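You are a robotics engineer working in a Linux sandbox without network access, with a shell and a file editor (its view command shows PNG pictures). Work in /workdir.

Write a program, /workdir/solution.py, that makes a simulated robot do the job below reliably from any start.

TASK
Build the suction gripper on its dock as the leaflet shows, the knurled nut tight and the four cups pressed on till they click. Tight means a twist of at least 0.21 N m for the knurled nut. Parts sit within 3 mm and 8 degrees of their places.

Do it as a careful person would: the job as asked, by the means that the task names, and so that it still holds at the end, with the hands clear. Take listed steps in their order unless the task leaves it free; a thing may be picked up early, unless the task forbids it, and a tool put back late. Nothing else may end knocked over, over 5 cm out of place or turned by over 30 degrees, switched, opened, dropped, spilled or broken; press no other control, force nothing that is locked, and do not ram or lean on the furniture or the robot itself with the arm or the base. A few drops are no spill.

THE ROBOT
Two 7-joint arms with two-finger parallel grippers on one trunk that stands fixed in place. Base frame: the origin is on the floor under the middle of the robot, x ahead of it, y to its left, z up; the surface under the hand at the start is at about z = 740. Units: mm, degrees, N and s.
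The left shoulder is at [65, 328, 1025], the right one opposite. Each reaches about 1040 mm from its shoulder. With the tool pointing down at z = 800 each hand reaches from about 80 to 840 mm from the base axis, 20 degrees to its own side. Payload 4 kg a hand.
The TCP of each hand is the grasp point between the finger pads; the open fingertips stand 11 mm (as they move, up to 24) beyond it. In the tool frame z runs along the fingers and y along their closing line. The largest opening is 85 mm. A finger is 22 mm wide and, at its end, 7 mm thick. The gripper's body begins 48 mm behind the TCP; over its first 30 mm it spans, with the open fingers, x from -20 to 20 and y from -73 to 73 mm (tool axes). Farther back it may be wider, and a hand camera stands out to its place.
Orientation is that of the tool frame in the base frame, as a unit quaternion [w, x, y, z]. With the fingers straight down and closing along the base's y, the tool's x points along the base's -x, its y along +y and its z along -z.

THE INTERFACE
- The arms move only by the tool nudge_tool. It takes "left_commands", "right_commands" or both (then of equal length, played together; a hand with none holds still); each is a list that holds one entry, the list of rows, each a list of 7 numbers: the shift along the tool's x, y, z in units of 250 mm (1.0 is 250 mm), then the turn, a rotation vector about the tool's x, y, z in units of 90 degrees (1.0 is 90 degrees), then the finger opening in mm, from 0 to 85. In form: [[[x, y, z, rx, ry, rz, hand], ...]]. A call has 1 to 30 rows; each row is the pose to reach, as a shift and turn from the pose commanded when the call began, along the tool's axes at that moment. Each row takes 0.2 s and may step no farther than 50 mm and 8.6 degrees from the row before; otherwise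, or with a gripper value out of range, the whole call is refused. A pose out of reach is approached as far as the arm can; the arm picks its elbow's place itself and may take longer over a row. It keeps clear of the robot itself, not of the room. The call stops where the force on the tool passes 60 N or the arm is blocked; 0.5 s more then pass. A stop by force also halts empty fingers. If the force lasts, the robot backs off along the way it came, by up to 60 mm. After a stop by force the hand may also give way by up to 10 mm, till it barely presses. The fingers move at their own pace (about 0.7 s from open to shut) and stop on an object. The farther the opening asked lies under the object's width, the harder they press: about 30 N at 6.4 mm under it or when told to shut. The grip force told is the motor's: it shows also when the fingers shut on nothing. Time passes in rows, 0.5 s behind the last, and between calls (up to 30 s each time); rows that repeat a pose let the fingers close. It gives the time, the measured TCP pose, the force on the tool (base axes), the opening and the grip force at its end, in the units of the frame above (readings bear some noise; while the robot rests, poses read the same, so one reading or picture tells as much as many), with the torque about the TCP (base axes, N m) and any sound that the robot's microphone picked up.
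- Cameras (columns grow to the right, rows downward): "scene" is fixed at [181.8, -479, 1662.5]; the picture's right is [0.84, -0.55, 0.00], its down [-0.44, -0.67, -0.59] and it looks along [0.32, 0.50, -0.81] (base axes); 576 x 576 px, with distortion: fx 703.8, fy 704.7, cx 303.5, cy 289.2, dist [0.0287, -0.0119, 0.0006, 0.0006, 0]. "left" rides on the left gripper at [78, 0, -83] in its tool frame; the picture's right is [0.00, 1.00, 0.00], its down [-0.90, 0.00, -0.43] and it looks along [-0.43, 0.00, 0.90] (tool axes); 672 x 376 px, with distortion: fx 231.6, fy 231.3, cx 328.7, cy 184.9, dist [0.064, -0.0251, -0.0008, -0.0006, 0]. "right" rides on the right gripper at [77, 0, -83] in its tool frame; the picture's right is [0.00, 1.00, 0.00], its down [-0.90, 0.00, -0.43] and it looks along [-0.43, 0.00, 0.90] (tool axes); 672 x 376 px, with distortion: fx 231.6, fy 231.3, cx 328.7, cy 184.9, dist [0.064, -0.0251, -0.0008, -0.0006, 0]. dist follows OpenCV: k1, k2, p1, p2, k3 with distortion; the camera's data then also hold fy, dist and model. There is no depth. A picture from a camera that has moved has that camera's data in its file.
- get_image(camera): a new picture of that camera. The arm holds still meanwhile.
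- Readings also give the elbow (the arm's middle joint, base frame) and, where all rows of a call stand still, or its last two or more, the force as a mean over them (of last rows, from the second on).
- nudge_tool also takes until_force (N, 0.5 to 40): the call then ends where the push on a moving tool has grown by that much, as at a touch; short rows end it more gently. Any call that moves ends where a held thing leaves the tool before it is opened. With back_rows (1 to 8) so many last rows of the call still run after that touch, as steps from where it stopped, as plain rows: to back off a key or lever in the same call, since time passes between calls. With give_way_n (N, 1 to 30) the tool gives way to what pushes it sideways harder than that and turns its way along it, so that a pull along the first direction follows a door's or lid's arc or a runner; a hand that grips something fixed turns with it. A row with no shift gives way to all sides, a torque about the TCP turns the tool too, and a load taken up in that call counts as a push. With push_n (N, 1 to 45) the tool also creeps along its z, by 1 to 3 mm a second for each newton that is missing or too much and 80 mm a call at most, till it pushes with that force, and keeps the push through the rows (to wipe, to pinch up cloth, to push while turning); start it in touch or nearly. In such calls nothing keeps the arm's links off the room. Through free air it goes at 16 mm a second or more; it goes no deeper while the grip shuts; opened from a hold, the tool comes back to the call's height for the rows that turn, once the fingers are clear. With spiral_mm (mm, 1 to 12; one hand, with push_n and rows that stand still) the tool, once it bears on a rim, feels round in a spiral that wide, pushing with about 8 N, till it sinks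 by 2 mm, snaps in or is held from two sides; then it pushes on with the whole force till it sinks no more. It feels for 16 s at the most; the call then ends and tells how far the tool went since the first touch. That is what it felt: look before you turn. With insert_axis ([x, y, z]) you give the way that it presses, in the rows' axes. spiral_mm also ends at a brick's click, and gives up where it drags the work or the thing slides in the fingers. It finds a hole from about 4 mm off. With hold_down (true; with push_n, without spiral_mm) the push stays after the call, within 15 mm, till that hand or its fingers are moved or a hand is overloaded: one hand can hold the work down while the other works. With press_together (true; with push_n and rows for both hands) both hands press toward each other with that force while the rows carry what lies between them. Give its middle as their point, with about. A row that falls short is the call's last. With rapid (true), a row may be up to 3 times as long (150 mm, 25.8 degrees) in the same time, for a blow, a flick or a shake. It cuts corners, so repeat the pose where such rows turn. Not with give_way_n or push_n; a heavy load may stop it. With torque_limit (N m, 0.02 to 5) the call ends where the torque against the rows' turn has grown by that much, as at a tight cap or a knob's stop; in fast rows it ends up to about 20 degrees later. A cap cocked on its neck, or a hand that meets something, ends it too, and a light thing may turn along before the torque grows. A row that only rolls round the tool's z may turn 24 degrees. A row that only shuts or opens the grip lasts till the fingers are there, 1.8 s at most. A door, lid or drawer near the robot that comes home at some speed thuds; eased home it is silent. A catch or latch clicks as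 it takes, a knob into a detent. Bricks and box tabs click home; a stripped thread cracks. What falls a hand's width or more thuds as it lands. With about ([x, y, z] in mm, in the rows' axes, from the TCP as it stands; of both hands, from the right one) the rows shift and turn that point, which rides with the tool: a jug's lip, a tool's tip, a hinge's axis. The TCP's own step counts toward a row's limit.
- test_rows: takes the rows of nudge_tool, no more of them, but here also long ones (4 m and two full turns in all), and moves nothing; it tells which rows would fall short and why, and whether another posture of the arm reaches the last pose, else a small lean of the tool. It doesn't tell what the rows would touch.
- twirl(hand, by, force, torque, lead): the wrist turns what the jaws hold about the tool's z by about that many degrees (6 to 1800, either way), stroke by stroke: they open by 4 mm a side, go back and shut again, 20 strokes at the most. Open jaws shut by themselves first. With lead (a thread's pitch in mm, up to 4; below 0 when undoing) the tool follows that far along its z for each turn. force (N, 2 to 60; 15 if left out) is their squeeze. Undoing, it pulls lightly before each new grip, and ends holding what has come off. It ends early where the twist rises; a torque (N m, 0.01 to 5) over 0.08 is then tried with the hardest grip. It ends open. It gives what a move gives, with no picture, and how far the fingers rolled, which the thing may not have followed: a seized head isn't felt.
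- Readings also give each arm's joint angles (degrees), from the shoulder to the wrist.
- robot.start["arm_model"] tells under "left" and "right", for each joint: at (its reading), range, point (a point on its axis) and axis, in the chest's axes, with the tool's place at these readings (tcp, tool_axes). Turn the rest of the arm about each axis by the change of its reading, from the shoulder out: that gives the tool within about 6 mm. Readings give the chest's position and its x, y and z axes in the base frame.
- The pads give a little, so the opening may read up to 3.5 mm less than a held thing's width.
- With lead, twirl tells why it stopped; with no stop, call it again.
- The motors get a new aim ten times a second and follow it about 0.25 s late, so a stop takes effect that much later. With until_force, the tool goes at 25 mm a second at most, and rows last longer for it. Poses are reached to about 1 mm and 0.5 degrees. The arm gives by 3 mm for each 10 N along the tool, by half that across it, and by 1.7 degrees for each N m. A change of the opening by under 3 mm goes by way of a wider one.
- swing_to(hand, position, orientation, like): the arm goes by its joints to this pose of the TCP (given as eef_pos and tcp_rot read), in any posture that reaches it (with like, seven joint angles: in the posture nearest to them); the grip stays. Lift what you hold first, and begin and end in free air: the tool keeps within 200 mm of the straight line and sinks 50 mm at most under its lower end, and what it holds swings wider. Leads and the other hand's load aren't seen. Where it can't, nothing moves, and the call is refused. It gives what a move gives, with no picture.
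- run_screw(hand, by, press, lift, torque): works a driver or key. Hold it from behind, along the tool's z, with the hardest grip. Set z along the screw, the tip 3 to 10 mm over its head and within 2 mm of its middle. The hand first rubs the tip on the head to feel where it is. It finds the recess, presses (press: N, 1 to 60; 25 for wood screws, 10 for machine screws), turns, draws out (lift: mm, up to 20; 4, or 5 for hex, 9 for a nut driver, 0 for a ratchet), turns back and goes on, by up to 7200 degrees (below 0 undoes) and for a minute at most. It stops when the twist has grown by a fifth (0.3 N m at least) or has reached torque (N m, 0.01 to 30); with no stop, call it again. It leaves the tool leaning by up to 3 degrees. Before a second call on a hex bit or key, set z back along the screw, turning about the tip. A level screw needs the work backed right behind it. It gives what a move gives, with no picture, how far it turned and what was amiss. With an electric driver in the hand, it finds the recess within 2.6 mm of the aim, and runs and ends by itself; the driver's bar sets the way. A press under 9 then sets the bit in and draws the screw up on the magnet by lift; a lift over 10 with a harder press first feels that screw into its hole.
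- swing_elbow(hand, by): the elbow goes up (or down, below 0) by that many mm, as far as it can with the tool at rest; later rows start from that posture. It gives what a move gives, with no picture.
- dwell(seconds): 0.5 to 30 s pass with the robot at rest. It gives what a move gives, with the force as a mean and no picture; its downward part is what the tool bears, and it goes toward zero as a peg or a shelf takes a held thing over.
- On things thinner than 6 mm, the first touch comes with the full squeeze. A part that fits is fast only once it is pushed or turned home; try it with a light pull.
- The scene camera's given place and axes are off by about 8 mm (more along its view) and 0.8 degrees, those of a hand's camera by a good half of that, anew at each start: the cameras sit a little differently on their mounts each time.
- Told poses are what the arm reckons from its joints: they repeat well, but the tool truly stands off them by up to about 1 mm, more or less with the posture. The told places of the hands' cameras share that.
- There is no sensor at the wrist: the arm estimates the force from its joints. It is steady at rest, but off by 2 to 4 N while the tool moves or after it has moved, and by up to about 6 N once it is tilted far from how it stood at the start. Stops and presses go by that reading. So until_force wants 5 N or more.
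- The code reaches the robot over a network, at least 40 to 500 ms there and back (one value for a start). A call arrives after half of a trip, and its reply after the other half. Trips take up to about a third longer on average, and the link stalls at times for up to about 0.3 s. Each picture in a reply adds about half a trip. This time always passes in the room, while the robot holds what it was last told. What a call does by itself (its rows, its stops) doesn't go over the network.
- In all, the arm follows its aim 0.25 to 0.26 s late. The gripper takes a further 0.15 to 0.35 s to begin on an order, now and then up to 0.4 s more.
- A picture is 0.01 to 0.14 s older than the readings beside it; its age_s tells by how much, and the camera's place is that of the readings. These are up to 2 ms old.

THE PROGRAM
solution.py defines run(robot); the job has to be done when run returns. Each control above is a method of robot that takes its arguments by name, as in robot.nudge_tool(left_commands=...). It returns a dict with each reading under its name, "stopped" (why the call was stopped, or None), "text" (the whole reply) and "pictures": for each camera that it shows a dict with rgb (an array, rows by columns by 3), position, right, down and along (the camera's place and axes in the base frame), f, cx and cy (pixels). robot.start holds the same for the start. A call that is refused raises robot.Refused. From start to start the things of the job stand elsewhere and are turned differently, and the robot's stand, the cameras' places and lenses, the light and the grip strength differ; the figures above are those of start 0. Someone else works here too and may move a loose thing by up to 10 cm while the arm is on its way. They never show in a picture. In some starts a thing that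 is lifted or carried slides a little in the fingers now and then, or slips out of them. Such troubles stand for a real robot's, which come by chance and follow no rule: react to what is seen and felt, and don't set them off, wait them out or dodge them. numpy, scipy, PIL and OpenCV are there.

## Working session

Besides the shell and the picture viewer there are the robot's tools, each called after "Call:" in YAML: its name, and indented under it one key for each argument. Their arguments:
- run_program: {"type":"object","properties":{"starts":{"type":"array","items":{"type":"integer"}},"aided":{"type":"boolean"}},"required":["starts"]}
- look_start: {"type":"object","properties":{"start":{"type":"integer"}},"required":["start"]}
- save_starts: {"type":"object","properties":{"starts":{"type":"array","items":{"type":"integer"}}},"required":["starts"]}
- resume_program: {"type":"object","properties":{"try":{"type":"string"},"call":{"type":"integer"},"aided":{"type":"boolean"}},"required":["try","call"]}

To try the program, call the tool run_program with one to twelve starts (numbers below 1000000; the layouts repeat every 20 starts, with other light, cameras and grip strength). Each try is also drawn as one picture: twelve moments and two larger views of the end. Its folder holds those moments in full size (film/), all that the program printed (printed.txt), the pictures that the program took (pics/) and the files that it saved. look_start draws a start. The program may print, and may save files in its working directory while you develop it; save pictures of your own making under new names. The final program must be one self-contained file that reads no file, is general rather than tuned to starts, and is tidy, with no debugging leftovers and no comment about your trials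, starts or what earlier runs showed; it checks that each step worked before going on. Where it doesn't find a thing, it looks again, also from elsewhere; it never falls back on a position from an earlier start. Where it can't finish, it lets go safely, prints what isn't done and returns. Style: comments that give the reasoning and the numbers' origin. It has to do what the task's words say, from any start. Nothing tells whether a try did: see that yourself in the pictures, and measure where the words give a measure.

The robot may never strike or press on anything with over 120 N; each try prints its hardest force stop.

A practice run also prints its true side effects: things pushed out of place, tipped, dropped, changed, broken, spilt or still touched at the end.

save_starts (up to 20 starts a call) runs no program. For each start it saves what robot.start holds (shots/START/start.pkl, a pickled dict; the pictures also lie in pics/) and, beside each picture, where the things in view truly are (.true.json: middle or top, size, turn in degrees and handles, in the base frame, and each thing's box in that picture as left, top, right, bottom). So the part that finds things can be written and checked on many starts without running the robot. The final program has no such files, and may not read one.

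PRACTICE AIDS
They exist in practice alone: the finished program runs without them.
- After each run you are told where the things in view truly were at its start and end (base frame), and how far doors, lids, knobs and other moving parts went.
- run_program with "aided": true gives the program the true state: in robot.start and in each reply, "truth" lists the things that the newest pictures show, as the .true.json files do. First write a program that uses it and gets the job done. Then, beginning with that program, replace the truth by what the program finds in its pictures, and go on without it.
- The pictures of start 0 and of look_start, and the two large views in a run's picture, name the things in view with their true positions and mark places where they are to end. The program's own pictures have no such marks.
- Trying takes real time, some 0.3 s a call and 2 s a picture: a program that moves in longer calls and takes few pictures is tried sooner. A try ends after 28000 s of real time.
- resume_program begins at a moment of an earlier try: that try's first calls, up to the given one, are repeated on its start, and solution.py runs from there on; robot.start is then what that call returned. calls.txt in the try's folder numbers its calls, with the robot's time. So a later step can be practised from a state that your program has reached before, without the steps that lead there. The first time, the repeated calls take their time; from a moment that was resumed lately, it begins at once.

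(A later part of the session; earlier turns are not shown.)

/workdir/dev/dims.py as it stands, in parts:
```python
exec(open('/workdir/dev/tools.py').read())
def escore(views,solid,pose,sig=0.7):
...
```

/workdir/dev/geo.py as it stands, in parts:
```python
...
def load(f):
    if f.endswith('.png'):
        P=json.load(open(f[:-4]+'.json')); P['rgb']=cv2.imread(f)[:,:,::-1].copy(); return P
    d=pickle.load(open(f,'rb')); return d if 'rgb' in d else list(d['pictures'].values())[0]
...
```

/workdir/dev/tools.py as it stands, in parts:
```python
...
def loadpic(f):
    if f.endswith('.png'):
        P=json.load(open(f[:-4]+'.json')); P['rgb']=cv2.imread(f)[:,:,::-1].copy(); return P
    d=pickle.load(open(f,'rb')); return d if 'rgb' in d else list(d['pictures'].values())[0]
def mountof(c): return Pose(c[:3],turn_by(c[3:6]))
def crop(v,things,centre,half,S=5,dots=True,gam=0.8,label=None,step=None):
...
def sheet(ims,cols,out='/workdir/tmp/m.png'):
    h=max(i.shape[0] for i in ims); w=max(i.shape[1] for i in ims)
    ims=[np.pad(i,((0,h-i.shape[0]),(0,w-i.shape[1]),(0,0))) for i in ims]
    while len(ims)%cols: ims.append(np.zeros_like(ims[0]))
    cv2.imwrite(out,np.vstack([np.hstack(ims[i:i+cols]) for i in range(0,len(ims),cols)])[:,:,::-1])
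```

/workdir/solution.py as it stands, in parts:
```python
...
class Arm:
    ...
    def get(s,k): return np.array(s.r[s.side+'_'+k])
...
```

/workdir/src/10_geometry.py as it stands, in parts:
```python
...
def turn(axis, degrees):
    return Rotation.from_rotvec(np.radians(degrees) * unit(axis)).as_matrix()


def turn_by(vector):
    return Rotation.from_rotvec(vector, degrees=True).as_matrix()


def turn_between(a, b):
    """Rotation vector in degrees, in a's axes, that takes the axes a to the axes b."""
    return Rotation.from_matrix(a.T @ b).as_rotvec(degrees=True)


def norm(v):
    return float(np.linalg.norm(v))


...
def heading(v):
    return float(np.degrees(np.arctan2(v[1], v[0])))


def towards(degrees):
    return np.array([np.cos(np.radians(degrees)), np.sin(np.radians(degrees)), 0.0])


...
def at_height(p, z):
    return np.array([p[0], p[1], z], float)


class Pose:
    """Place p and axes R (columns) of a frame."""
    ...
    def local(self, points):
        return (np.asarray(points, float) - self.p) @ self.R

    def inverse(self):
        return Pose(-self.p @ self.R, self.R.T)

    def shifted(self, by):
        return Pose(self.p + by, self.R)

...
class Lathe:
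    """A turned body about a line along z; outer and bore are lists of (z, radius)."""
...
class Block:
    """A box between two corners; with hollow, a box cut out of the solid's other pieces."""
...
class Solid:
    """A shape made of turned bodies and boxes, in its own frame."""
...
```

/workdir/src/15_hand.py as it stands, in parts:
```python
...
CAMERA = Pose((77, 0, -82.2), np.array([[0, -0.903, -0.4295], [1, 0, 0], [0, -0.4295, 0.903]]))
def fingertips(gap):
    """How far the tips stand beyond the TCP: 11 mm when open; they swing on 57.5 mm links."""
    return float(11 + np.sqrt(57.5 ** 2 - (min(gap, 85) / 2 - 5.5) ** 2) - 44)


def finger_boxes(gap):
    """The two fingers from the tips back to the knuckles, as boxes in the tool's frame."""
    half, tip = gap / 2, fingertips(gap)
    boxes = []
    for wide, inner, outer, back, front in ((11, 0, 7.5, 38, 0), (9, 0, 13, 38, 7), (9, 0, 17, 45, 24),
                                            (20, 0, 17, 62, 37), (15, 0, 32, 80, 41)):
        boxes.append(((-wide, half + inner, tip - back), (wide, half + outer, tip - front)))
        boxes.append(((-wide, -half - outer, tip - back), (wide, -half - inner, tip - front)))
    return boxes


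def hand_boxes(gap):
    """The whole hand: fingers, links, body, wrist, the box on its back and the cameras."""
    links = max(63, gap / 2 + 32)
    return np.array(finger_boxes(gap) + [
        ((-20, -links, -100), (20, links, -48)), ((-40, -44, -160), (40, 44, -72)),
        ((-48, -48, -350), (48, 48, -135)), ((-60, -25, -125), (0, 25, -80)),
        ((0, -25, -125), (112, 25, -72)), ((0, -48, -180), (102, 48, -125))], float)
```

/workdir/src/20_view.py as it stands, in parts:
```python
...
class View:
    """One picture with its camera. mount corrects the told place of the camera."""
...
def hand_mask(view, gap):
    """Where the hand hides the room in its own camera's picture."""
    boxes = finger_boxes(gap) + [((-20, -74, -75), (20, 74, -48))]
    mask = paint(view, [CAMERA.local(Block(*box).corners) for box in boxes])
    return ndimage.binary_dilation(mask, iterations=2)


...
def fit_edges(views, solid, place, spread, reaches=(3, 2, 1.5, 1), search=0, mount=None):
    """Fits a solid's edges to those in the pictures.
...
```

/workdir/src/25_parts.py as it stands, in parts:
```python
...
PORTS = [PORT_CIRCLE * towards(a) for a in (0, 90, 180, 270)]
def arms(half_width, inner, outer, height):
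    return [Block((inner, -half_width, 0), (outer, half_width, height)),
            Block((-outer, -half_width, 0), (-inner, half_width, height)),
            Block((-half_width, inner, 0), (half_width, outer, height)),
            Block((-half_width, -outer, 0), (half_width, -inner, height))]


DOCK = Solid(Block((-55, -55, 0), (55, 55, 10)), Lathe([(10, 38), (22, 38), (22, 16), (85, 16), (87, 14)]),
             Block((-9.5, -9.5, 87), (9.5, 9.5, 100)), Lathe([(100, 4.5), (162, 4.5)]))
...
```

View /workdir/tmp/m.png

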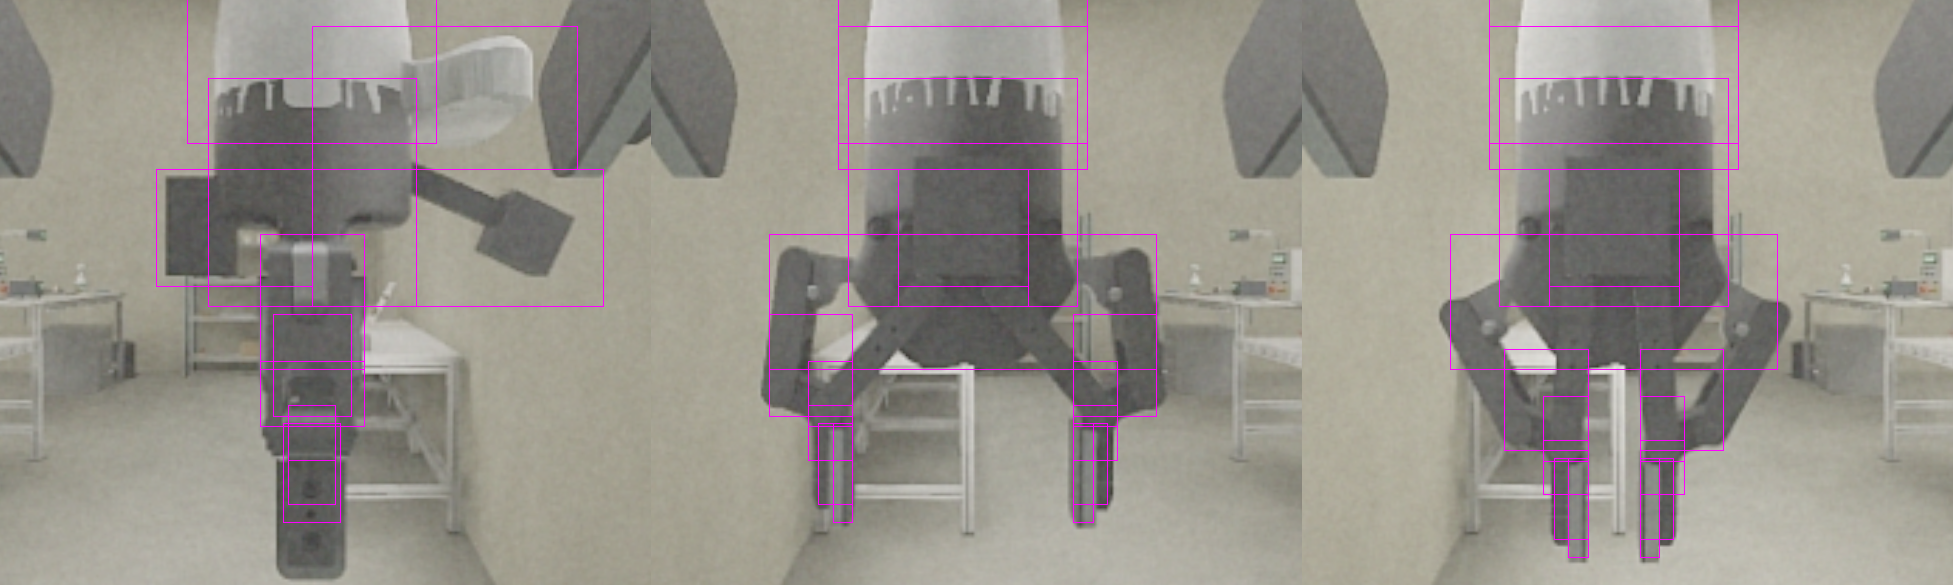

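```bash
cd /workdir; python3 - <<'E'
s=open('src/15_hand.py').read()
a=s.index('def finger_boxes')
s=s[:a]+'''def finger_boxes(gap):
    """The two fingers from the tips back to the knuckles, as boxes in the tool's frame."""
    half, tip = gap / 2, fingertips(gap)
    boxes = []
    for wide, thick, back, front in ((11, 7.5, 38, 0), (9, 14, 38, 6), (19, 17, 62, 37), (15, 34, 80, 40)):
        boxes.append(((-wide, half, tip - back), (wide, half + thick, tip - front)))
        boxes.append(((-wide, -half - thick, tip - back), (wide, -half, tip - front)))
    return boxes


def hand_boxes(gap):
    """The whole hand: fingers, links, body, wrist, the box on its back and the two cameras."""
    near, far = max(56, gap / 2 + 20), max(68, gap / 2 + 32)
    return np.array(finger_boxes(gap) + [
        ((-15, gap / 2, -50), (15, near, -32)), ((-15, -near, -50), (15, -gap / 2, -32)),
        ((-20, -far, -104), (20, far, -48)), ((-38, -40, -190), (38, 40, -104)),
        ((-46, -46, -350), (46, 46, -190)), ((-57, -21, -122), (-29, 21, -84)),
        ((63, -25, -118), (92, 25, -84)), ((38, -25, -128), (101, 25, -98)),
        ((38, -46, -178), (85, 46, -135))], float)
'''
open('src/15_hand.py','w').write(s)
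s=open('src/25_parts.py').read()
a=s.index('DOCK = ')
s=s[:a]+'''DOCK = Solid(Block((-55, -55, 0), (55, 55, 10)), Lathe([(10, 38), (22, 38), (22, 16), (86, 16), (88, 14)]),
             Block((-9.2, -9.2, 88), (9.2, 9.2, 100)), Lathe([(100, 4.7), (161, 4.7)]))
BOARD = Solid(Block((-135, -85, 0), (135, 85, 14)))
SHAPES = {
    "sleeve": Solid(Lathe([(0, 25), (46, 25)], [(0, 16.6), (46, 16.6)])),
    "ring": Solid(Lathe([(0, 27), (18.7, 27)], [(0, 16.7), (17.5, 16.7), (18.7, 18)])),
    "manifold": Solid(Lathe([(0, 21), (32, 21)]), *arms(10.5, 15, 41, 31.4),
                      *[Lathe([(0, 15.2), (32, 15.2)], [(5, 8.7), (30, 8.7), (32, 10.6)], at) for at in PORTS],
                      Block((-9.7, -9.7, -1), (9.7, 9.7, 32), hollow=True)),
    "filter": Solid(Lathe([(0, 8), (18, 8)])),
    "stem": Solid(Lathe([(0, 7.9), (8, 7.9), (8, 11.6), (16, 11.6), (16, 7), (38, 7), (38, 4.5), (48, 4.5),
                         (50, 3)], [(0, 2.3), (50, 2.3)])),
    "retainer": Solid(Lathe([(0, 14.1), (17.5, 14.1)], [(0, 5.7), (17.5, 5.7)]), *arms(7.9, 10, 42, 5),
                      *[Lathe([(0, 14.5), (5, 14.5)], [(0, 8.3), (5, 8.3)], at) for at in PORTS]),
    "nut": Solid(Lathe([(0, 15.5), (14.6, 15.5)], [(0, 5.3), (14.6, 5.3)])),
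    "cup": Solid(Lathe([(0, 10.6), (14, 10.6), (17, 18), (21, 12.5), (24.8, 18.2), (29, 12.5), (35.5, 20.5)],
                       [(0, 4.2), (30.5, 4.2), (35.5, 20)])),
}
'''
open('src/25_parts.py','w').write(s)
s=open('src/20_view.py').read()
s=s.replace("boxes = finger_boxes(gap) + [((-20, -74, -75), (20, 74, -48))]","boxes = hand_boxes(gap)[:10].tolist() + [((-20, -74, -75), (20, 74, -48))]")
open('src/20_view.py','w').write(s)
E
cat > src/40_arm.py <<'E'
# ---------------------------------------------------------------- the arms

FINGERS_DOWN = np.diag([-1.0, 1.0, -1.0])
UPPER_ARM, FOREARM, WRIST_TO_TCP = 420.8, 314.3, 309.4  # from robot.start["arm_model"]
JOINT_SIGNS = {"left": np.array([-1, 1, 1, 1, 1, 1, 1]), "right": np.array([1, 1, -1, 1, -1, 1, -1])}


def pointing(yaw, lean=0.0):
    """Tool axes with the fingers down and the camera's side towards the heading yaw.

    A lean above 0 swings the hand's body away from that side, so that the camera rises.
    """
    return turn(Z, yaw + 180) @ turn(Y, lean) @ FINGERS_DOWN


class Arm:
    def __init__(self, robot, side):
        self.robot, self.side, self.reply = robot, side, robot.start
        self.shoulder = np.array(robot.start["chest position"]) + at_height(
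            robot.start["arm_model"][side]["point"][0], 0)
        self.mount = Pose((0, 0, 0))
        # The pictures place the hand up to 1 mm off its readings; all aiming is in the pictures' terms.
        self.offset = np.zeros(3)
        self.pose = self.measured()
        self.gap = 85.0

    def read(self, name):
        return np.array(self.reply[f"{self.side}_{name}"], float)

    def measured(self):
        w, x, y, z = self.read("tcp_rot")
        return Pose(self.read("eef_pos") + self.offset, Rotation.from_quat([x, y, z, w]).as_matrix())

    @property
    def opening(self):
        return float(self.read("finger_gap"))

    def joints(self, pose):
        """Joint angles for a pose with the elbow up (the links' 12 mm offsets left out), or None."""
        wrist = pose.p - WRIST_TO_TCP * pose.axis - self.shoulder
        far = norm(wrist)
        if not 245 < far < UPPER_ARM + FOREARM - 8:
            return None
        azimuth = heading(wrist)
        shoulder = np.degrees(np.arccos(wrist[2] / far)
                              - np.arccos((UPPER_ARM ** 2 - FOREARM ** 2 + far ** 2) / (2 * UPPER_ARM * far)))
        elbow = np.degrees(np.arccos((far ** 2 - UPPER_ARM ** 2 - FOREARM ** 2) / (2 * UPPER_ARM * FOREARM)))
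        m = (turn(Z, azimuth) @ turn(Y, shoulder + elbow)).T @ pose.R * [-1, -1, 1]
        return np.array([azimuth, shoulder, 0, elbow, heading(m[:, 2]), np.degrees(np.arccos(m[2, 2])),
                         heading((-m[2, 0], m[2, 1]))])

    def reaches(self, pose):
        """Whether the pose is in reach with some degrees to spare before the joints' ends."""
        j = self.joints(pose)
        return j is not None and abs(j[0]) < 110 and abs(j[4]) < 120 and 15 < j[5] < 111 and abs(j[6]) < 165

    def between(self, start, goal):
        """The way from start to goal as a function of 0..1, turning the way round that the wrist allows."""
        roll = 0.0
        a, b = self.joints(start), self.joints(goal)
        if a is not None and b is not None and norm(turn_between(start.R, goal.R)) > 60:
            roll = (b[0] - b[6]) - (a[0] - a[6])
        rest = turn_between(start.R, turn(Z, -roll) @ goal.R)
        return lambda s: Pose(start.p + s * (goal.p - start.p), turn(Z, s * roll) @ start.R @ turn_by(s * rest))

    def steps(self, start, goal, pace):
        """Poses for the rows from start to goal, speeding up and slowing down over about two rows."""
        way = self.between(start, goal)
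        turned = sum(norm(turn_between(way(s).R, way(s + 0.25).R)) for s in (0, 0.25, 0.5, 0.75))
        rows = max(norm(goal.p - start.p) / pace, turned / 8.0)
        sizes = np.ones(max(1, int(np.ceil(rows))))
        if norm(goal.p - start.p) > 25:
            sizes = np.r_[0.5, np.ones(int(np.ceil(max(rows - 1, 0)))), 0.5, 0.2]
        return [way(s) for s in np.cumsum(sizes) / sizes.sum()]

    def move(self, *goals, pace=48.0, rest=0, gap=None, **options):
        """Goes through the goals in straight lines; pace is in mm a row. Returns why it stopped, or None."""
        self.gap = self.gap if gap is None else float(np.clip(gap, 0, 85))
        poses, last = [], self.pose
        for goal in goals:
            poses += self.steps(last, goal, pace)
            last = goal
        poses += [last] * rest
        while poses:
            rows = []
            for pose in poses[:30]:
                turned = turn_between(self.pose.R, pose.R)
                if norm(turned) > 170:
                    break
                rows.append([*(self.pose.local(pose.p) / 250).tolist(), *(turned / 90).tolist(), self.gap])
            self.reply = self.robot.nudge_tool(**{f"{self.side}_commands": [rows]}, **options)
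            self.pose, poses = poses[len(rows) - 1], poses[len(rows):]
            stopped, now = self.reply["stopped"], self.measured()
            if not stopped and not options and "short" in self.reply["text"]:
                stopped = "fell short"
            if stopped or options:
                self.pose = now
            if stopped:
                return stopped
        return None

    def grip(self, gap):
        self.move(rest=1, gap=gap)
        return self.opening

    def swing(self, goal):
        """Goes by the joints, which also brings the elbow back up."""
        x, y, z, w = Rotation.from_matrix(goal.R).as_quat().tolist()
        self.reply = self.robot.swing_to(hand=self.side, position=(goal.p - self.offset).tolist(),
                                         orientation=[w, x, y, z],
                                         like=(self.joints(goal) * JOINT_SIGNS[self.side]).tolist())
        self.pose = self.measured()

    def look(self):
        """A picture of this hand's camera. It also tells where the hand is, more finely than the readings."""
        view = View(self.robot.get_image(camera=self.side)["pictures"][self.side], self.mount, self.opening)
        view.hand = view.told * CAMERA.inverse()
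        self.offset = self.offset + view.hand.p - self.measured().p
        self.pose = view.hand
        return view
E
cat > dev/build.sh <<'E'
#!/bin/bash
# build.sh [extra dev files]: concatenates src/*.py (and extras) into solution.py
cd /workdir; python3 - "$@" <<'P'
import glob,sys
parts=[open(f).read().strip('\n') for f in sorted(glob.glob('src/*.py'))+sys.argv[1:]]
open('solution.py','w').write('\n\n\n'.join(parts)+'\n')
compile(open('solution.py').read(),'solution.py','exec')
P
E
chmod +x dev/build.sh
cat > dev/dbg.py <<'E'
import pickle
np.set_printoptions(precision=2,suppress=True,linewidth=200)
_n=[0]
_look=Arm.look
def _look_and_save(self,tag=''):
    P=self.robot.get_image(camera=self.side)["pictures"][self.side]
    class Once:
        def get_image(s,camera): return {"pictures":{camera:P}}
    robot,self.robot=self.robot,Once()
    try: v=_look(self)
    finally: self.robot=robot
    _n[0]+=1
    Q=dict(P); Q['gap']=self.opening; Q['mount']=(self.mount.p,self.mount.R); Q['side']=self.side; Q['rgb']=cv2.imencode('.png',np.asarray(P['rgb']))[1]
    v.name='v%03d'%_n[0]; pickle.dump(Q,open(v.name+'.pkl','wb'))
    return v
Arm.look=_look_and_save
E
python3 - <<'E'
s=open('/workdir/dev/tools.py').read()
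s=s.replace("    d=pickle.load(open(f,'rb')); return d if 'rgb' in d else list(d['pictures'].values())[0]","""    d=pickle.load(open(f,'rb')); d=d if 'rgb' in d else list(d['pictures'].values())[0]
    if d['rgb'].ndim<3: d['rgb']=cv2.imdecode(d['rgb'],1)
    return d
def loadview(f,mount=None):
    P=loadpic(f); v=View(P,mount or (Pose(*P['mount']) if 'mount' in P else Pose((0,0,0))),P.get('gap',85)); v.hand=v.told*CAMERA.inverse(); v.name=os.path.basename(f)[:-4]; v.side=P.get('side'); return v""")
open('/workdir/dev/tools.py','w').write(s)
E
cat > dev/t1.py <<'E'
def say(a,tag):
    print(tag,'t=%.1f'%a.reply['t'],a.measured().p,'F',a.read('force'),'gap',a.opening,a.read('finger_force'),a.reply['stopped'],{k:v for k,v in a.reply.items() if not k.startswith(('left_','right_','chest','left joints')) and k not in('t','text','stopped','pictures','truth')})
def locate(L,kind,p,yaw=0):
    v=L.look(); pl=lambda x:Pose(np.array(p,float)+x[:3],turn(Z,yaw+x[3]))
    x,s=fit_edges([v],SHAPES[kind],pl,[3,3,0.3,2],reaches=(4,3,2,1.5,1)); print(kind,v.name,x,round(s,2)); return pl(x)
def pick(L,kind,p,yaw,hyaw,tipz,width,extra=14):
    R=pointing(hyaw); e=fingertips(width)
    L.move(Pose(at_height(L.pose.p,980),L.pose.R),Pose(at_height(p,980),R),Pose(at_height(p,740+SHAPES[kind].height+50),R),gap=width+extra,rest=1)
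    P=locate(L,kind,(*p,740),yaw)
    if kind in('manifold','retainer'): R=pointing(hyaw+P.yaw-yaw)
    G=Pose(at_height(P.p,740+tipz+e),R)
    L.move(G.shifted(25*Z),G,rest=1); say(L,'at'); L.grip(0); say(L,'grip')
    held=L.measured().inverse()*P
    L.move(Pose(at_height(G.p,980),R)); return held
def inhand(L,kind,held):
    v=L.look(); m=SHAPES[kind].middle
    pl=lambda x:v.hand*Pose(held(m)+x[:3],turn_by([0,x[3],x[4]])@held.R)*Pose(-m)
    x,s=fit_edges([v],SHAPES[kind],pl,[1,0.5,0.5,2,1]); print(' in hand',v.name,x,round(s,2))
def run(robot):
    L=Arm(robot,'left'); Rr=Arm(robot,'right'); L.mount=Pose((4.55,6.12,4.45),turn_by((0.09,-0.24,-0.25)))
    Rr.swing(Pose((350,-450,1050),pointing(0))); L.swing(Pose((487,190,1000),pointing(0)))
    D=Pose((486.6,150.2,740)); vs=[]
    for yaw in (0,90):
        L.move(Pose(D((0,0,205))+25*towards(yaw),pointing(yaw)),rest=2); vs.append(L.look())
    pl=lambda x:Pose(D.p+x[:3],turn(Z,x[3])); x,s=fit_edges(vs,DOCK,pl,[2,2,1,1]); print('dock',x,s)
    for v in vs: print(fit_edges([v],DOCK,pl,[2,2,.3,1]))
    D=pl(x)
    for kind,p,yaw,hyaw,tipz,w,seat in [('sleeve',(444,233),0,110,38,50,22),('ring',(380,368),0,90,11,54,68),('manifold',(446,526),-58,77,12,52,88)]:
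        held=pick(L,kind,p,yaw,hyaw,tipz,w)
        G=Pose(D((0,0,seat)),turn(Z,D.yaw+(-90 if kind=='manifold' else 0)))*held.inverse()
        L.move(Pose(at_height(G.p,980),G.R),G.shifted((166-seat)*Z),rest=1); inhand(L,kind,held)
        L.move(G.shifted((100-seat)*Z),pace=20); say(L,'down')
        L.move(G.shifted(-2*Z),pace=3,until_force=8); say(L,'touch'); print(' bottom z',(L.measured()*held).p-D.p)
        L.look()
        L.move(L.pose.shifted(1*Z)); L.grip(w+10); say(L,'open'); L.move(Pose(at_height(G.p,940),G.R),rest=1); L.look()
E
dev/build.sh dev/dbg.py dev/t1.py
```

```text
(no output)
```

Call:
run_program:
  starts: [0]
  aided: true

```text
start 0: the program ran to its end; ended at 92 s after 48 calls; force stops 0; side effects: none; picture: runs/006_start0/film.png
truly, at the start (base frame, mm): marker sleeve middle [444.0, 233.0, 763.0], turned 104.0 degrees; bumper ring middle [380.0, 368.0, 749.0], turned 128.0 degrees; manifold middle [446.0, 526.0, 756.0], turned -58.0 degrees; stem retainer middle [592.0, 257.0, 749.0], turned -36.0 degrees; bronze filter middle [574.0, 110.0, 749.0], turned 14.0 degrees; cup stem middle [354.0, 157.0, 765.0], turned 39.0 degrees; bronze filter middle [409.0, 83.0, 749.0], turned -122.0 degrees; cup stem middle [749.0, -193.0, 765.0], turned -125.0 degrees; bronze filter middle [649.0, -41.0, 749.0], turned -30.0 degrees; cup stem middle [632.0, 110.0, 765.0], turned -88.0 degrees; bronze filter middle [664.0, -86.0, 749.0], turned 41.0 degrees; cup stem middle [487.0, 75.0, 765.0], turned 48.0 degrees; knurled nut middle [384.0, 216.0, 747.0], turned -97.0 degrees; suction cup middle [612.0, 47.0, 758.0], turned 142.0 degrees; suction cup middle [378.0, -112.0, 758.0], turned 147.0 degrees; suction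 cup middle [575.0, -290.0, 758.0], turned -114.0 degrees
truly, at the end (base frame, mm): marker sleeve middle [487.0, 151.0, 785.0], turned 103.0 degrees; bumper ring middle [487.0, 151.0, 817.0], turned 133.0 degrees; manifold middle [486.0, 150.0, 844.0], turned -90.0 degrees; stem retainer middle [592.0, 257.0, 749.0], turned -36.0 degrees; bronze filter middle [574.0, 110.0, 749.0], turned 14.0 degrees; cup stem middle [354.0, 157.0, 765.0], turned 39.0 degrees; bronze filter middle [409.0, 83.0, 749.0], turned -122.0 degrees; cup stem middle [749.0, -193.0, 765.0], turned -125.0 degrees; bronze filter middle [649.0, -41.0, 749.0], turned -30.0 degrees; cup stem middle [632.0, 110.0, 765.0], turned -88.0 degrees; bronze filter middle [664.0, -86.0, 749.0], turned 41.0 degrees; cup stem middle [487.0, 75.0, 765.0], turned 48.0 degrees; knurled nut middle [384.0, 216.0, 747.0], turned -97.0 degrees; suction cup middle [612.0, 47.0, 758.0], turned 142.0 degrees; suction cup middle [378.0, -112.0, 758.0], turned 147.0 degrees; suction cup middle [575.0, -290.0, 758.0], turned -114.0 degrees
dock [-0.05 -0.11  0.11 -0.12] 0.7127839922904968
(array([-0.21,  0.  , -0.22, -0.04]), 0.7155414819717407)
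(array([-0.01, -0.57, -0.24, -0.1 ]), 0.6979034543037415)
sleeve v003 [ 0.32  0.44 -0.21  0.  ] 0.76
at t=27.3 [443.69 233.33 799.26] F [-0.8 -0.1 -0.4] gap 64.3 0.0 None {}
grip t=29.3 [443.69 233.33 799.46] F [-1.1  0.3 -0.3] gap 49.6 29.1 None {}
 in hand v004 [-0.04 -0.18  0.48 -1.03 -0.01] 0.56
down t=35.6 [485.79 149.22 900.01] F [-0.4  0.2  0.2] gap 49.6 29.4 None {}
touch t=39.9 [486.39 149.72 857.01] F [-0.7  0.1  0.4] gap 49.6 30.4 stopped in row 18 (left hand): the force on the tool changed by as much as was asked; the commanded pose now lies on the row's line, as far along as the tool got {'stopped in row 18 (left hand)': "the force on the tool changed by as much as was asked; the commanded pose now lies on the row's line, as far along as the tool got"}
 bottom z [ 0.54 -0.17 57.24]
open t=42.6 [486.08 149.9  857.21] F [-0.8  0.9  0.9] gap 59.5 0.1 None {}
ring v007 [ 0.14  0.1  -0.35  0.01] 0.69
at t=50.8 [380.35 368.02 770.31] F [ 0.2 -1.1  0. ] gap 67.5 0.0 None {}
grip t=52.6 [380.55 367.82 771.21] F [ 0.2 -1.5 -0.2] gap 53.1 30.2 None {}
 in hand v008 [-0.09  0.75  0.16  0.09 -0.  ] 0.57
down t=60.3 [487.36 150.48 871.51] F [-0.5 -0.6  1.8] gap 53.1 29.9 None {}
touch t=62.8 [487.56 150.18 857.11] F [-1.8 -0.1  1.5] gap 53.1 29.5 stopped in row 9 (left hand): the force on the tool changed by as much as was asked; the commanded pose now lies on the row's line, as far along as the tool got {'stopped in row 9 (left hand)': "the force on the tool changed by as much as was asked; the commanded pose now lies on the row's line, as far along as the tool got"}
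 bottom z [ 0.6   0.37 85.43]
open t=65.5 [487.56 150.36 857.72] F [-1.2 -0.7  0.2] gap 64.3 0.1 None {}
manifold v011 [ 0.53  0.5   0.32 -0.19] 0.54
at t=74.6 [446.66 526.61 773.06] F [0.2 0.2 2.2] gap 66.4 0.0 None {}
grip t=76.5 [446.66 526.61 773.46] F [-0.4 -0.1  1.3] gap 52.8 29.7 None {}
 in hand v012 [ 0.06  0.53 -0.22  0.09 -0.02] 0.56
down t=85.0 [486.55 150.71 873.01] F [ 0.7 -0.3 -1.8] gap 52.8 28.9 None {}
touch t=86.8 [486.65 149.91 861.61] F [ 0.5 -1.4  3.1] gap 52.8 28.8 None {}
 bottom z [-0.14 -0.06 88.36]
open t=89.9 [486.39 150.08 861.57] F [ 0.5 -1.   1. ] gap 62.4 0.0 None {}
```

```bash
cd /workdir; cat >> dev/dbg.py <<'E'
_init=Arm.__init__
def _init2(self,robot,side):
    if 'arm_model' not in robot.start: robot.start['arm_model']={'left':{'point':[[60,330,-128.4]]},'right':{'point':[[60,-330,-128.4]]}}
    _init(self,robot,side); self.gap=min(85,self.opening)
Arm.__init__=_init2
def say(a,tag):
    st=a.reply['stopped']
    print(tag,'t=%.1f'%a.reply['t'],a.measured().p,'F',a.read('force'),'gap',a.opening,a.read('finger_force'),st and st[:60],{k:v for k,v in a.reply.items() if not k.startswith(('left_','right_','chest','left joints','stopped')) and k not in('t','text','pictures','truth')} or '')
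E
python3 - <<'E'
s=open('/workdir/dev/t1.py').read()
s=s[s.index('def locate'):s.index('def run')]
s+='''def run(robot):
    L=Arm(robot,'left'); L.mount=Pose((4.55,6.12,4.45),turn_by((0.09,-0.24,-0.25)))
    D=Pose((486.55,150.1,740),turn(Z,-0.12)); vs=[]
    for yaw in (0,90):
        L.move(Pose(D((0,0,200))+25*towards(yaw),pointing(yaw)),rest=2); vs.append(L.look())
    pl=lambda x:Pose(D((0,0,88))+x[:3],turn(Z,x[3])); x,s=fit_edges(vs,SHAPES['manifold'],pl,[2,2,1,2]); print('man',x,s)
    for v in vs: print(fit_edges([v],SHAPES['manifold'],pl,[2,2,.3,1]))
    M=pl(x)
    for kind,p,yaw,hyaw,tipz,w,at,seat,start,end in [('filter',(409,83),0,45,9,16,PORTS[2],5,36,25),('filter',(649,-41),0,0,9,16,PORTS[0],5,36,25),
        ('stem',(354,157),0,0,18,14,PORTS[2],24,36,22),('stem',(632,110),0,70,18,14,PORTS[0],24,36,22),('retainer',(592,257),-36,9,7,28,(0,0,0),40,78,38),('nut',(384,216),0,30,3,31,(0,0,0),58,77,68)]:
        held=pick(L,kind,p,yaw,hyaw,tipz,w)
        G=Pose(M(at),turn(Z,M.yaw if kind=='retainer' else 0))*held.inverse()
        L.move(Pose(at_height(G.p,980),G.R),G.shifted((start+15)*Z),G.shifted(start*Z),rest=1); inhand(L,kind,held)
        print(' before',M.local((L.pose*held).p)-at)
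        L.move(G.shifted(end*Z),pace=2,until_force=6); say(L,'touch'); print(' bottom',M.local((L.measured()*held).p)-at)
        L.look()
        if kind=='nut':
            for k in range(2):
                L.reply=robot.twirl(hand='left',by=1800,force=15,torque=0.35,lead=1.5); say(L,'twirl'); print(L.reply['text'][-400:]); L.look()
            L.gap=L.opening
        else: L.grip(w+10); say(L,'open')
        L.move(Pose(at_height(G.p,940),L.pose.R),rest=1); L.look()
'''
open('/workdir/dev/t2.py','w').write(s)
E
dev/build.sh dev/dbg.py dev/t2.py
```

```text
(no output)
```

Call:
resume_program:
  try: "006_start0"
  call: 47
  aided: true

```text
start 0: the program ran to its end; ended at 344 s after 79 calls; force stops 0; side effects: none; picture: runs/007_start0/film.png
truly, at the start (base frame, mm): marker sleeve middle [444.0, 233.0, 763.0], turned 104.0 degrees; bumper ring middle [380.0, 368.0, 749.0], turned 128.0 degrees; manifold middle [446.0, 526.0, 756.0], turned -58.0 degrees; stem retainer middle [592.0, 257.0, 749.0], turned -36.0 degrees; bronze filter middle [574.0, 110.0, 749.0], turned 14.0 degrees; cup stem middle [354.0, 157.0, 765.0], turned 39.0 degrees; bronze filter middle [409.0, 83.0, 749.0], turned -122.0 degrees; cup stem middle [749.0, -193.0, 765.0], turned -125.0 degrees; bronze filter middle [649.0, -41.0, 749.0], turned -30.0 degrees; cup stem middle [632.0, 110.0, 765.0], turned -88.0 degrees; bronze filter middle [664.0, -86.0, 749.0], turned 41.0 degrees; cup stem middle [487.0, 75.0, 765.0], turned 48.0 degrees; knurled nut middle [384.0, 216.0, 747.0], turned -97.0 degrees; suction cup middle [612.0, 47.0, 758.0], turned 142.0 degrees; suction cup middle [378.0, -112.0, 758.0], turned 147.0 degrees; suction cup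 middle [575.0, -290.0, 758.0], turned -114.0 degrees
truly, at the end (base frame, mm): marker sleeve middle [487.0, 151.0, 785.0], turned 103.0 degrees; bumper ring middle [487.0, 151.0, 817.0], turned 133.0 degrees; manifold middle [487.0, 150.0, 844.0], turned -87.0 degrees; stem retainer middle [487.0, 150.0, 877.0], turned 4.0 degrees; bronze filter middle [574.0, 110.0, 749.0], turned 14.0 degrees; cup stem middle [436.0, 148.0, 876.0], turned 43.0 degrees; cup stem middle [749.0, -193.0, 765.0], turned -125.0 degrees; cup stem middle [539.0, 153.0, 876.0], turned -84.0 degrees; bronze filter middle [664.0, -86.0, 749.0], turned 41.0 degrees; cup stem middle [487.0, 75.0, 765.0], turned 48.0 degrees; knurled nut middle [487.0, 150.0, 895.0], turned -4.0 degrees; suction cup middle [612.0, 47.0, 758.0], turned 142.0 degrees; suction cup middle [378.0, -112.0, 758.0], turned 147.0 degrees; suction cup middle [480.0, -289.0, 758.0], turned 40.0 degrees; parts board middle [518.0, -102.0, 751.0], turned -91.0 degrees; gripper leaflet middle [836.0, 96.0, 873.0], turned -99.0 degrees
-0.  ] 0.47
 before [-0.44  0.17 36.43]
touch t=153.4 [434.44 150.84 893.36] F [-0.3  1.2  3.3] gap 14.1 29.8 None 
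 bottom [ 0.31  0.26 22.52]
open t=155.2 [434.23 150.61 892.89] F [0.3 1.2 1.7] gap 23.7 0.1 None 
stem v015 [ 0.06 -0.2   0.07 -0.  ] 0.64
at t=164.0 [632.17 109.92 782.  ] F [-0.5 -1.  -0.2] gap 27.5 0.0 None 
grip t=165.4 [632.07 109.82 783.3 ] F [-0.1 -1.7  2. ] gap 14.1 29.9 None 
 in hand v016 [ 0.14  0.45 -0.02  0.85  0.01] 0.47
 before [-0.51 -0.5  35.5 ]
touch t=173.0 [537.5  149.8  894.41] F [ 0.2 -1.1 -0.2] gap 14.1 30.0 None 
 bottom [-0.09 -0.08 22.7 ]
open t=174.7 [537.25 149.88 893.76] F [ 0.  -1.1  0.1] gap 23.7 0.0 None 
retainer v019 [-0.38 -0.32 -0.01  0.32] 0.69
at t=183.5 [592.06 256.76 770.88] F [-0.3 -0.4  0.4] gap 41.6 0.0 None 
grip t=184.8 [591.96 256.66 770.78] F [-0.4 -0.5  0.4] gap 28.0 29.5 None 
 in hand v020 [ 0.37  0.55 -0.74  0.55  0.02] 0.73
 before [-0.89  0.89 77.84]
touch t=195.9 [486.39 150.23 898.8 ] F [ 0.  -0.8  2.6] gap 28.0 29.8 None 
 bottom [ 0.09 -0.07 39.54]
open t=197.6 [486.57 150.12 897.82] F [-0.1 -0.4  0.4] gap 38.4 0.0 None 
nut v023 [ 0.29 -0.67 -0.02  0.  ] 0.62
at t=205.1 [384.31 214.89 766.66] F [0.6 0.6 0.9] gap 45.1 0.0 None 
grip t=206.9 [384.41 214.89 766.76] F [0.8 0.8 0.8] gap 30.7 29.3 None 
 in hand v024 [-0.41  0.44  0.21 -0.73 -0.  ] 0.69
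 before [ 1.06 -0.05 77.4 ]
touch t=214.0 [486.54 150.13 923.26] F [1.7 1.8 0. ] gap 30.7 29.7 None 
 bottom [ 0.32  0.4  68.  ]
twirl t=280.7 [486.71 150.96 917.15] F [-0.6  0.5  1.9] gap 46.7 0.0 None {'fingers rolled': 980.0, 'strokes': 6}
, 1.0, 0.0, 0.0]
right_force: [2.2, -2.2, -0.1]
right_mean force: [2.01, -1.96, -0.15]
right_moment: [0.33, 0.33, 0.17]
right_finger_gap: 85.1
right_finger_force: 0.0
right_joint angles: [-10.1, 1.3, 12.9, 104.7, -0.3, 74.1, 23.1]
right_elbow: [69.2, -337.1, 1445.0]
chest position: [-0.1, -0.2, 1024.7]
chest axes: [[1.0, 0.0, 0.0], [0.0, 1.0, 0.0], [0.0, 0.0, 1.0]]
fingers rolled: 980.0
strokes: 6
twirl t=341.8 [486.38 151.04 915.17] F [-1.2  0.9  0.4] gap 46.4 0.0 None {'fingers rolled': 720.0, 'strokes': 5}
1.0, 0.0, 0.0]
right_force: [-0.3, 0.3, -0.4]
right_mean force: [-0.05, -0.02, -0.52]
right_moment: [-0.07, 0.09, 0.04]
right_finger_gap: 85.1
right_finger_force: 0.0
right_joint angles: [-10.1, 1.3, 12.9, 104.7, -0.3, 74.1, 23.1]
right_elbow: [69.2, -337.1, 1445.0]
chest position: [-0.1, -0.2, 1024.7]
chest axes: [[1.0, 0.0, 0.0], [0.0, 1.0, 0.0], [0.0, 0.0, 1.0]]
fingers rolled: 720.0
strokes: 5
```

```bash
cd /workdir; R=runs/007_start0; head -24 $R/printed.txt | cut -c1-150; cat > tmp/a.py <<'E'
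exec(open('dev/tools.py').read())
R='runs/007_start0/'
ims=[]
for n in [4,5,6,13,14,20,21,22,25,26,27,28]:
    v=loadview(R+'v%03d.pkl'%n); ims.append(crop(v,[],v.hand((0,0,35 if n not in(6,14,22,28) else 70)),85,S=1.8,label=n))
sheet(ims,6)
E
python3 tmp/a.py
```

```text
man [-0.44  0.07  0.48 -0.18] 0.5855423808097839
(array([-0.52,  0.07,  0.3 , -0.2 ]), 0.5897780656814575)
(array([-0.46,  0.05,  0.37, -0.17]), 0.5763687491416931)
filter v003 [ 0.21  0.38 -0.06  0.  ] 0.65
at t=105.7 [410.64  83.97 776.07] F [-1.3  1.4  6.5] gap 30.4 0.0 None 
grip t=107.2 [410.74  83.77 776.27] F [-1.9  0.9  7.6] gap 16.0 30.0 None 
 in hand v004 [-0.4   0.64  0.03 -1.33 -0.01] 0.29
 before [ 0.42  0.25 35.29]
touch t=114.5 [435.34 150.43 889.8 ] F [-0.7 -0.1  1.4] gap 16.0 29.7 None 
 bottom [-0.23 -0.27 24.98]
open t=116.2 [435.54 150.52 890.5 ] F [-0.9 -0.2  1.6] gap 25.6 0.0 None 
filter v007 [-0.64 -0.06 -0.    0.  ] 0.63
at t=124.7 [648.79 -41.24 773.06] F [ 0.6 -0.3  0.9] gap 29.6 0.0 None 
grip t=126.0 [648.79 -41.24 773.16] F [ 0.9 -0.3  1.2] gap 16.0 30.0 None 
 in hand v008 [-0.34  0.29 -0.09  1.96  0.  ] 0.46
 before [-0.02 -0.5  35.32]
touch t=134.7 [539.25 149.61 886.86] F [ 0.3 -0.5  0.1] gap 16.0 29.2 None 
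 bottom [ 0.7  -0.29 25.21]
open t=136.4 [539.15 150.31 887.76] F [ 0.3 -0.1  0.2] gap 25.6 0.0 None 
stem v011 [-0.49 -0.71  0.04 -0.  ] 0.62
at t=144.5 [354.21 156.39 782.6 ] F [ 0.6 -0.3 -0.6] gap 27.5 0.0 None 
grip t=145.8 [353.71 156.79 782.4 ] F [-0.3 -0.1 -0.6] gap 14.1 29.5 None 
 in hand v012 [ 0.26 -0.31  0.01  0.67 -0.  ] 0.47
 before [-0.44  0.17 36.43]
```

View /workdir/tmp/m.png

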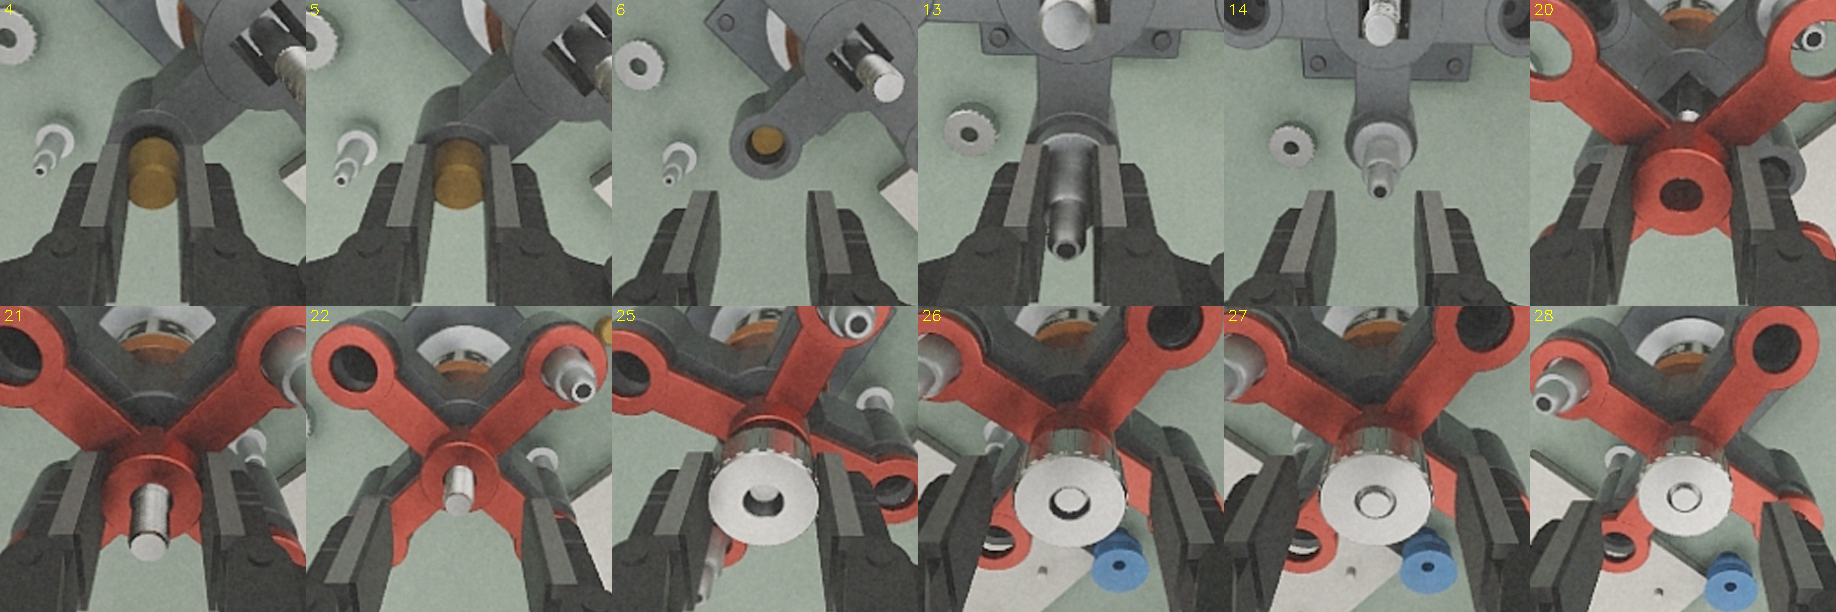

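```bash
cd /workdir; cat > tmp/a.py <<'E'
exec(open('dev/tools.py').read())
R='runs/007_start0/'
D=Pose((486.55,150.1,740))
for n in [1,4,6,8,10,12,14,16,18,20,22,24,25,26,27,28]:
    v=loadview(R+'v%03d.pkl'%n)
    k,z=('manifold',88) if n<22 else ('retainer',128)
    pl=lambda x:Pose(D((0,0,z))+x[:3],turn(Z,x[3]))
    x,s=fit_edges([v],SHAPES[k],pl,[1,1,.5,4],reaches=(6,4,3,2,1.5,1)); o=''
    if n>=25:
        pl=lambda x:Pose(D((0,0,{25:156,26:150}.get(n,148)))+x[:3]); o=pl(fit_edges([v],SHAPES['nut'],pl,[.3,.3,4],reaches=(6,4,3,2,1.5,1))[0]).p-D.p
    print(n,k,x,round(s,2),o)
E
python3 tmp/a.py; tail -8 runs/007_start0/calls.txt
```

```text
1 manifold [-0.47  0.06  0.42 -0.19] 0.59 
4 manifold [-0.07 -0.01  0.64  0.09] 0.57 
6 manifold [-0.36 -0.04  0.53  0.7 ] 0.6 
8 manifold [-0.4   0.05  0.41  0.7 ] 0.54 
10 manifold [-0.07 -0.44  0.58 -0.77] 0.62 
12 manifold [ 0.27 -0.23  0.41 -0.67] 0.54 
14 manifold [ 0.16 -0.38  0.41 -0.66] 0.57 
16 manifold [ 0.29 -0.    0.4  -0.74] 0.5 
18 manifold [ 0.15  0.07  0.58 -0.27] 0.52 
20 manifold [ 0.23  0.06  0.5  -0.29] 0.38 
22 retainer [-0.16 -0.29  0.66  0.12] 0.58 
24 retainer [ 0.6  -0.24  0.89  3.52] 0.57 
25 retainer [ 0.8  -0.46  0.89  3.51] 0.56 [ -0.06   0.02 154.97]
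26 retainer [0.61 0.65 0.8  3.57] 0.52 [  0.1    0.2  150.98]
27 retainer [0.39 0.72 0.99 3.55] 0.54 [  0.08   0.1  147.34]
28 retainer [0.41 0.5  0.61 3.55] 0.52 [  0.22   0.29 146.81]
119 214.0 s nudge_tool
120 214.2 s get_image
121 280.7 s twirl
122 280.9 s get_image
123 341.8 s twirl
124 342.0 s get_image
125 343.3 s nudge_tool
126 343.6 s get_image
```

```bash
cd /workdir; python3 - <<'E'
s=open('/workdir/dev/t1.py').read()
s=s[s.index('def locate'):s.index('def run')]
s+='''def run(robot):
    L=Arm(robot,'left'); L.mount=Pose((4.55,6.12,4.45),turn_by((0.09,-0.24,-0.25)))
    D=Pose((486.55,150.1,740),turn(Z,-0.12)); vs=[]
    def ret():
        v=L.look(); pl=lambda x:Pose(D((0,0,128.5))+x[:3],turn(Z,x[3]))
        x,s=fit_edges([v],SHAPES['retainer'],pl,[1,1,.5,4],reaches=(6,4,3,2,1.5,1)); print('ret',v.name,x,round(s,2))
        p2=lambda x:Pose(D((0,0,146))+x[:3]); print(' nut',fit_edges([v],SHAPES['nut'],p2,[.3,.3,4],reaches=(6,4,3,2,1.5,1)))
        return pl(x)
    for k in range(3):
        L.reply=robot.twirl(hand='left',by=1080,force=15,torque=0.35,lead=1.5); say(L,'twirl'); print(L.reply['text'][:100],'...',L.reply['text'][-150:].split('1.0]]')[-1]); M=ret()
        if L.reply['fingers rolled']<500: break
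    L.gap=L.opening
    L.move(Pose(at_height(L.pose.p,950),L.pose.R),rest=2); M=ret()
    for p,hyaw,at,off in [((378,-112),0,PORTS[2],0),((612,47),-40,PORTS[0],1.2)]:
        held=pick(L,'cup',p,0,hyaw,20,41)
        G=Pose(M(at)+off*Y,np.eye(3))*held.inverse()
        L.move(Pose(at_height(G.p,980),G.R),G.shifted(50*Z),G.shifted(37*Z),rest=2); inhand(L,'cup',held)
        for f in ((6,12,20,30) if off==0 else (6,)):
            L.move(G.shifted(15*Z),pace=1.5,until_force=f); say(L,'touch'); print(' bottom',M.local((L.measured()*held).p)-at)
            inhand(L,'cup',held)
        L.grip(55); say(L,'open')
        L.move(Pose(at_height(G.p,970),L.pose.R),rest=1); v=L.look()
        pl=lambda x:Pose(M(at)+22*Z+x[:3],turn_by([x[3],x[4],0])); print('cup',fit_edges([v],SHAPES['cup'],pl,[.5,.5,5,3,3],reaches=(8,6,4,3,2,1.5,1)))
        if off:
            L.grip(8); L.move(Pose(at_height(M(at),740+200+24),L.pose.R))
            for f in (6,12,20,30):
                L.move(Pose(at_height(M(at),740+175+24),L.pose.R),pace=1.5,until_force=f); say(L,'press')
            L.move(Pose(at_height(G.p,970),L.pose.R),rest=3,gap=55); v=L.look(); print('cup',fit_edges([v],SHAPES['cup'],pl,[.5,.5,5,3,3],reaches=(8,6,4,3,2,1.5,1)))
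'''
open('/workdir/dev/t3.py','w').write(s)
E
dev/build.sh dev/dbg.py dev/t3.py
```

```text
(no output)
```

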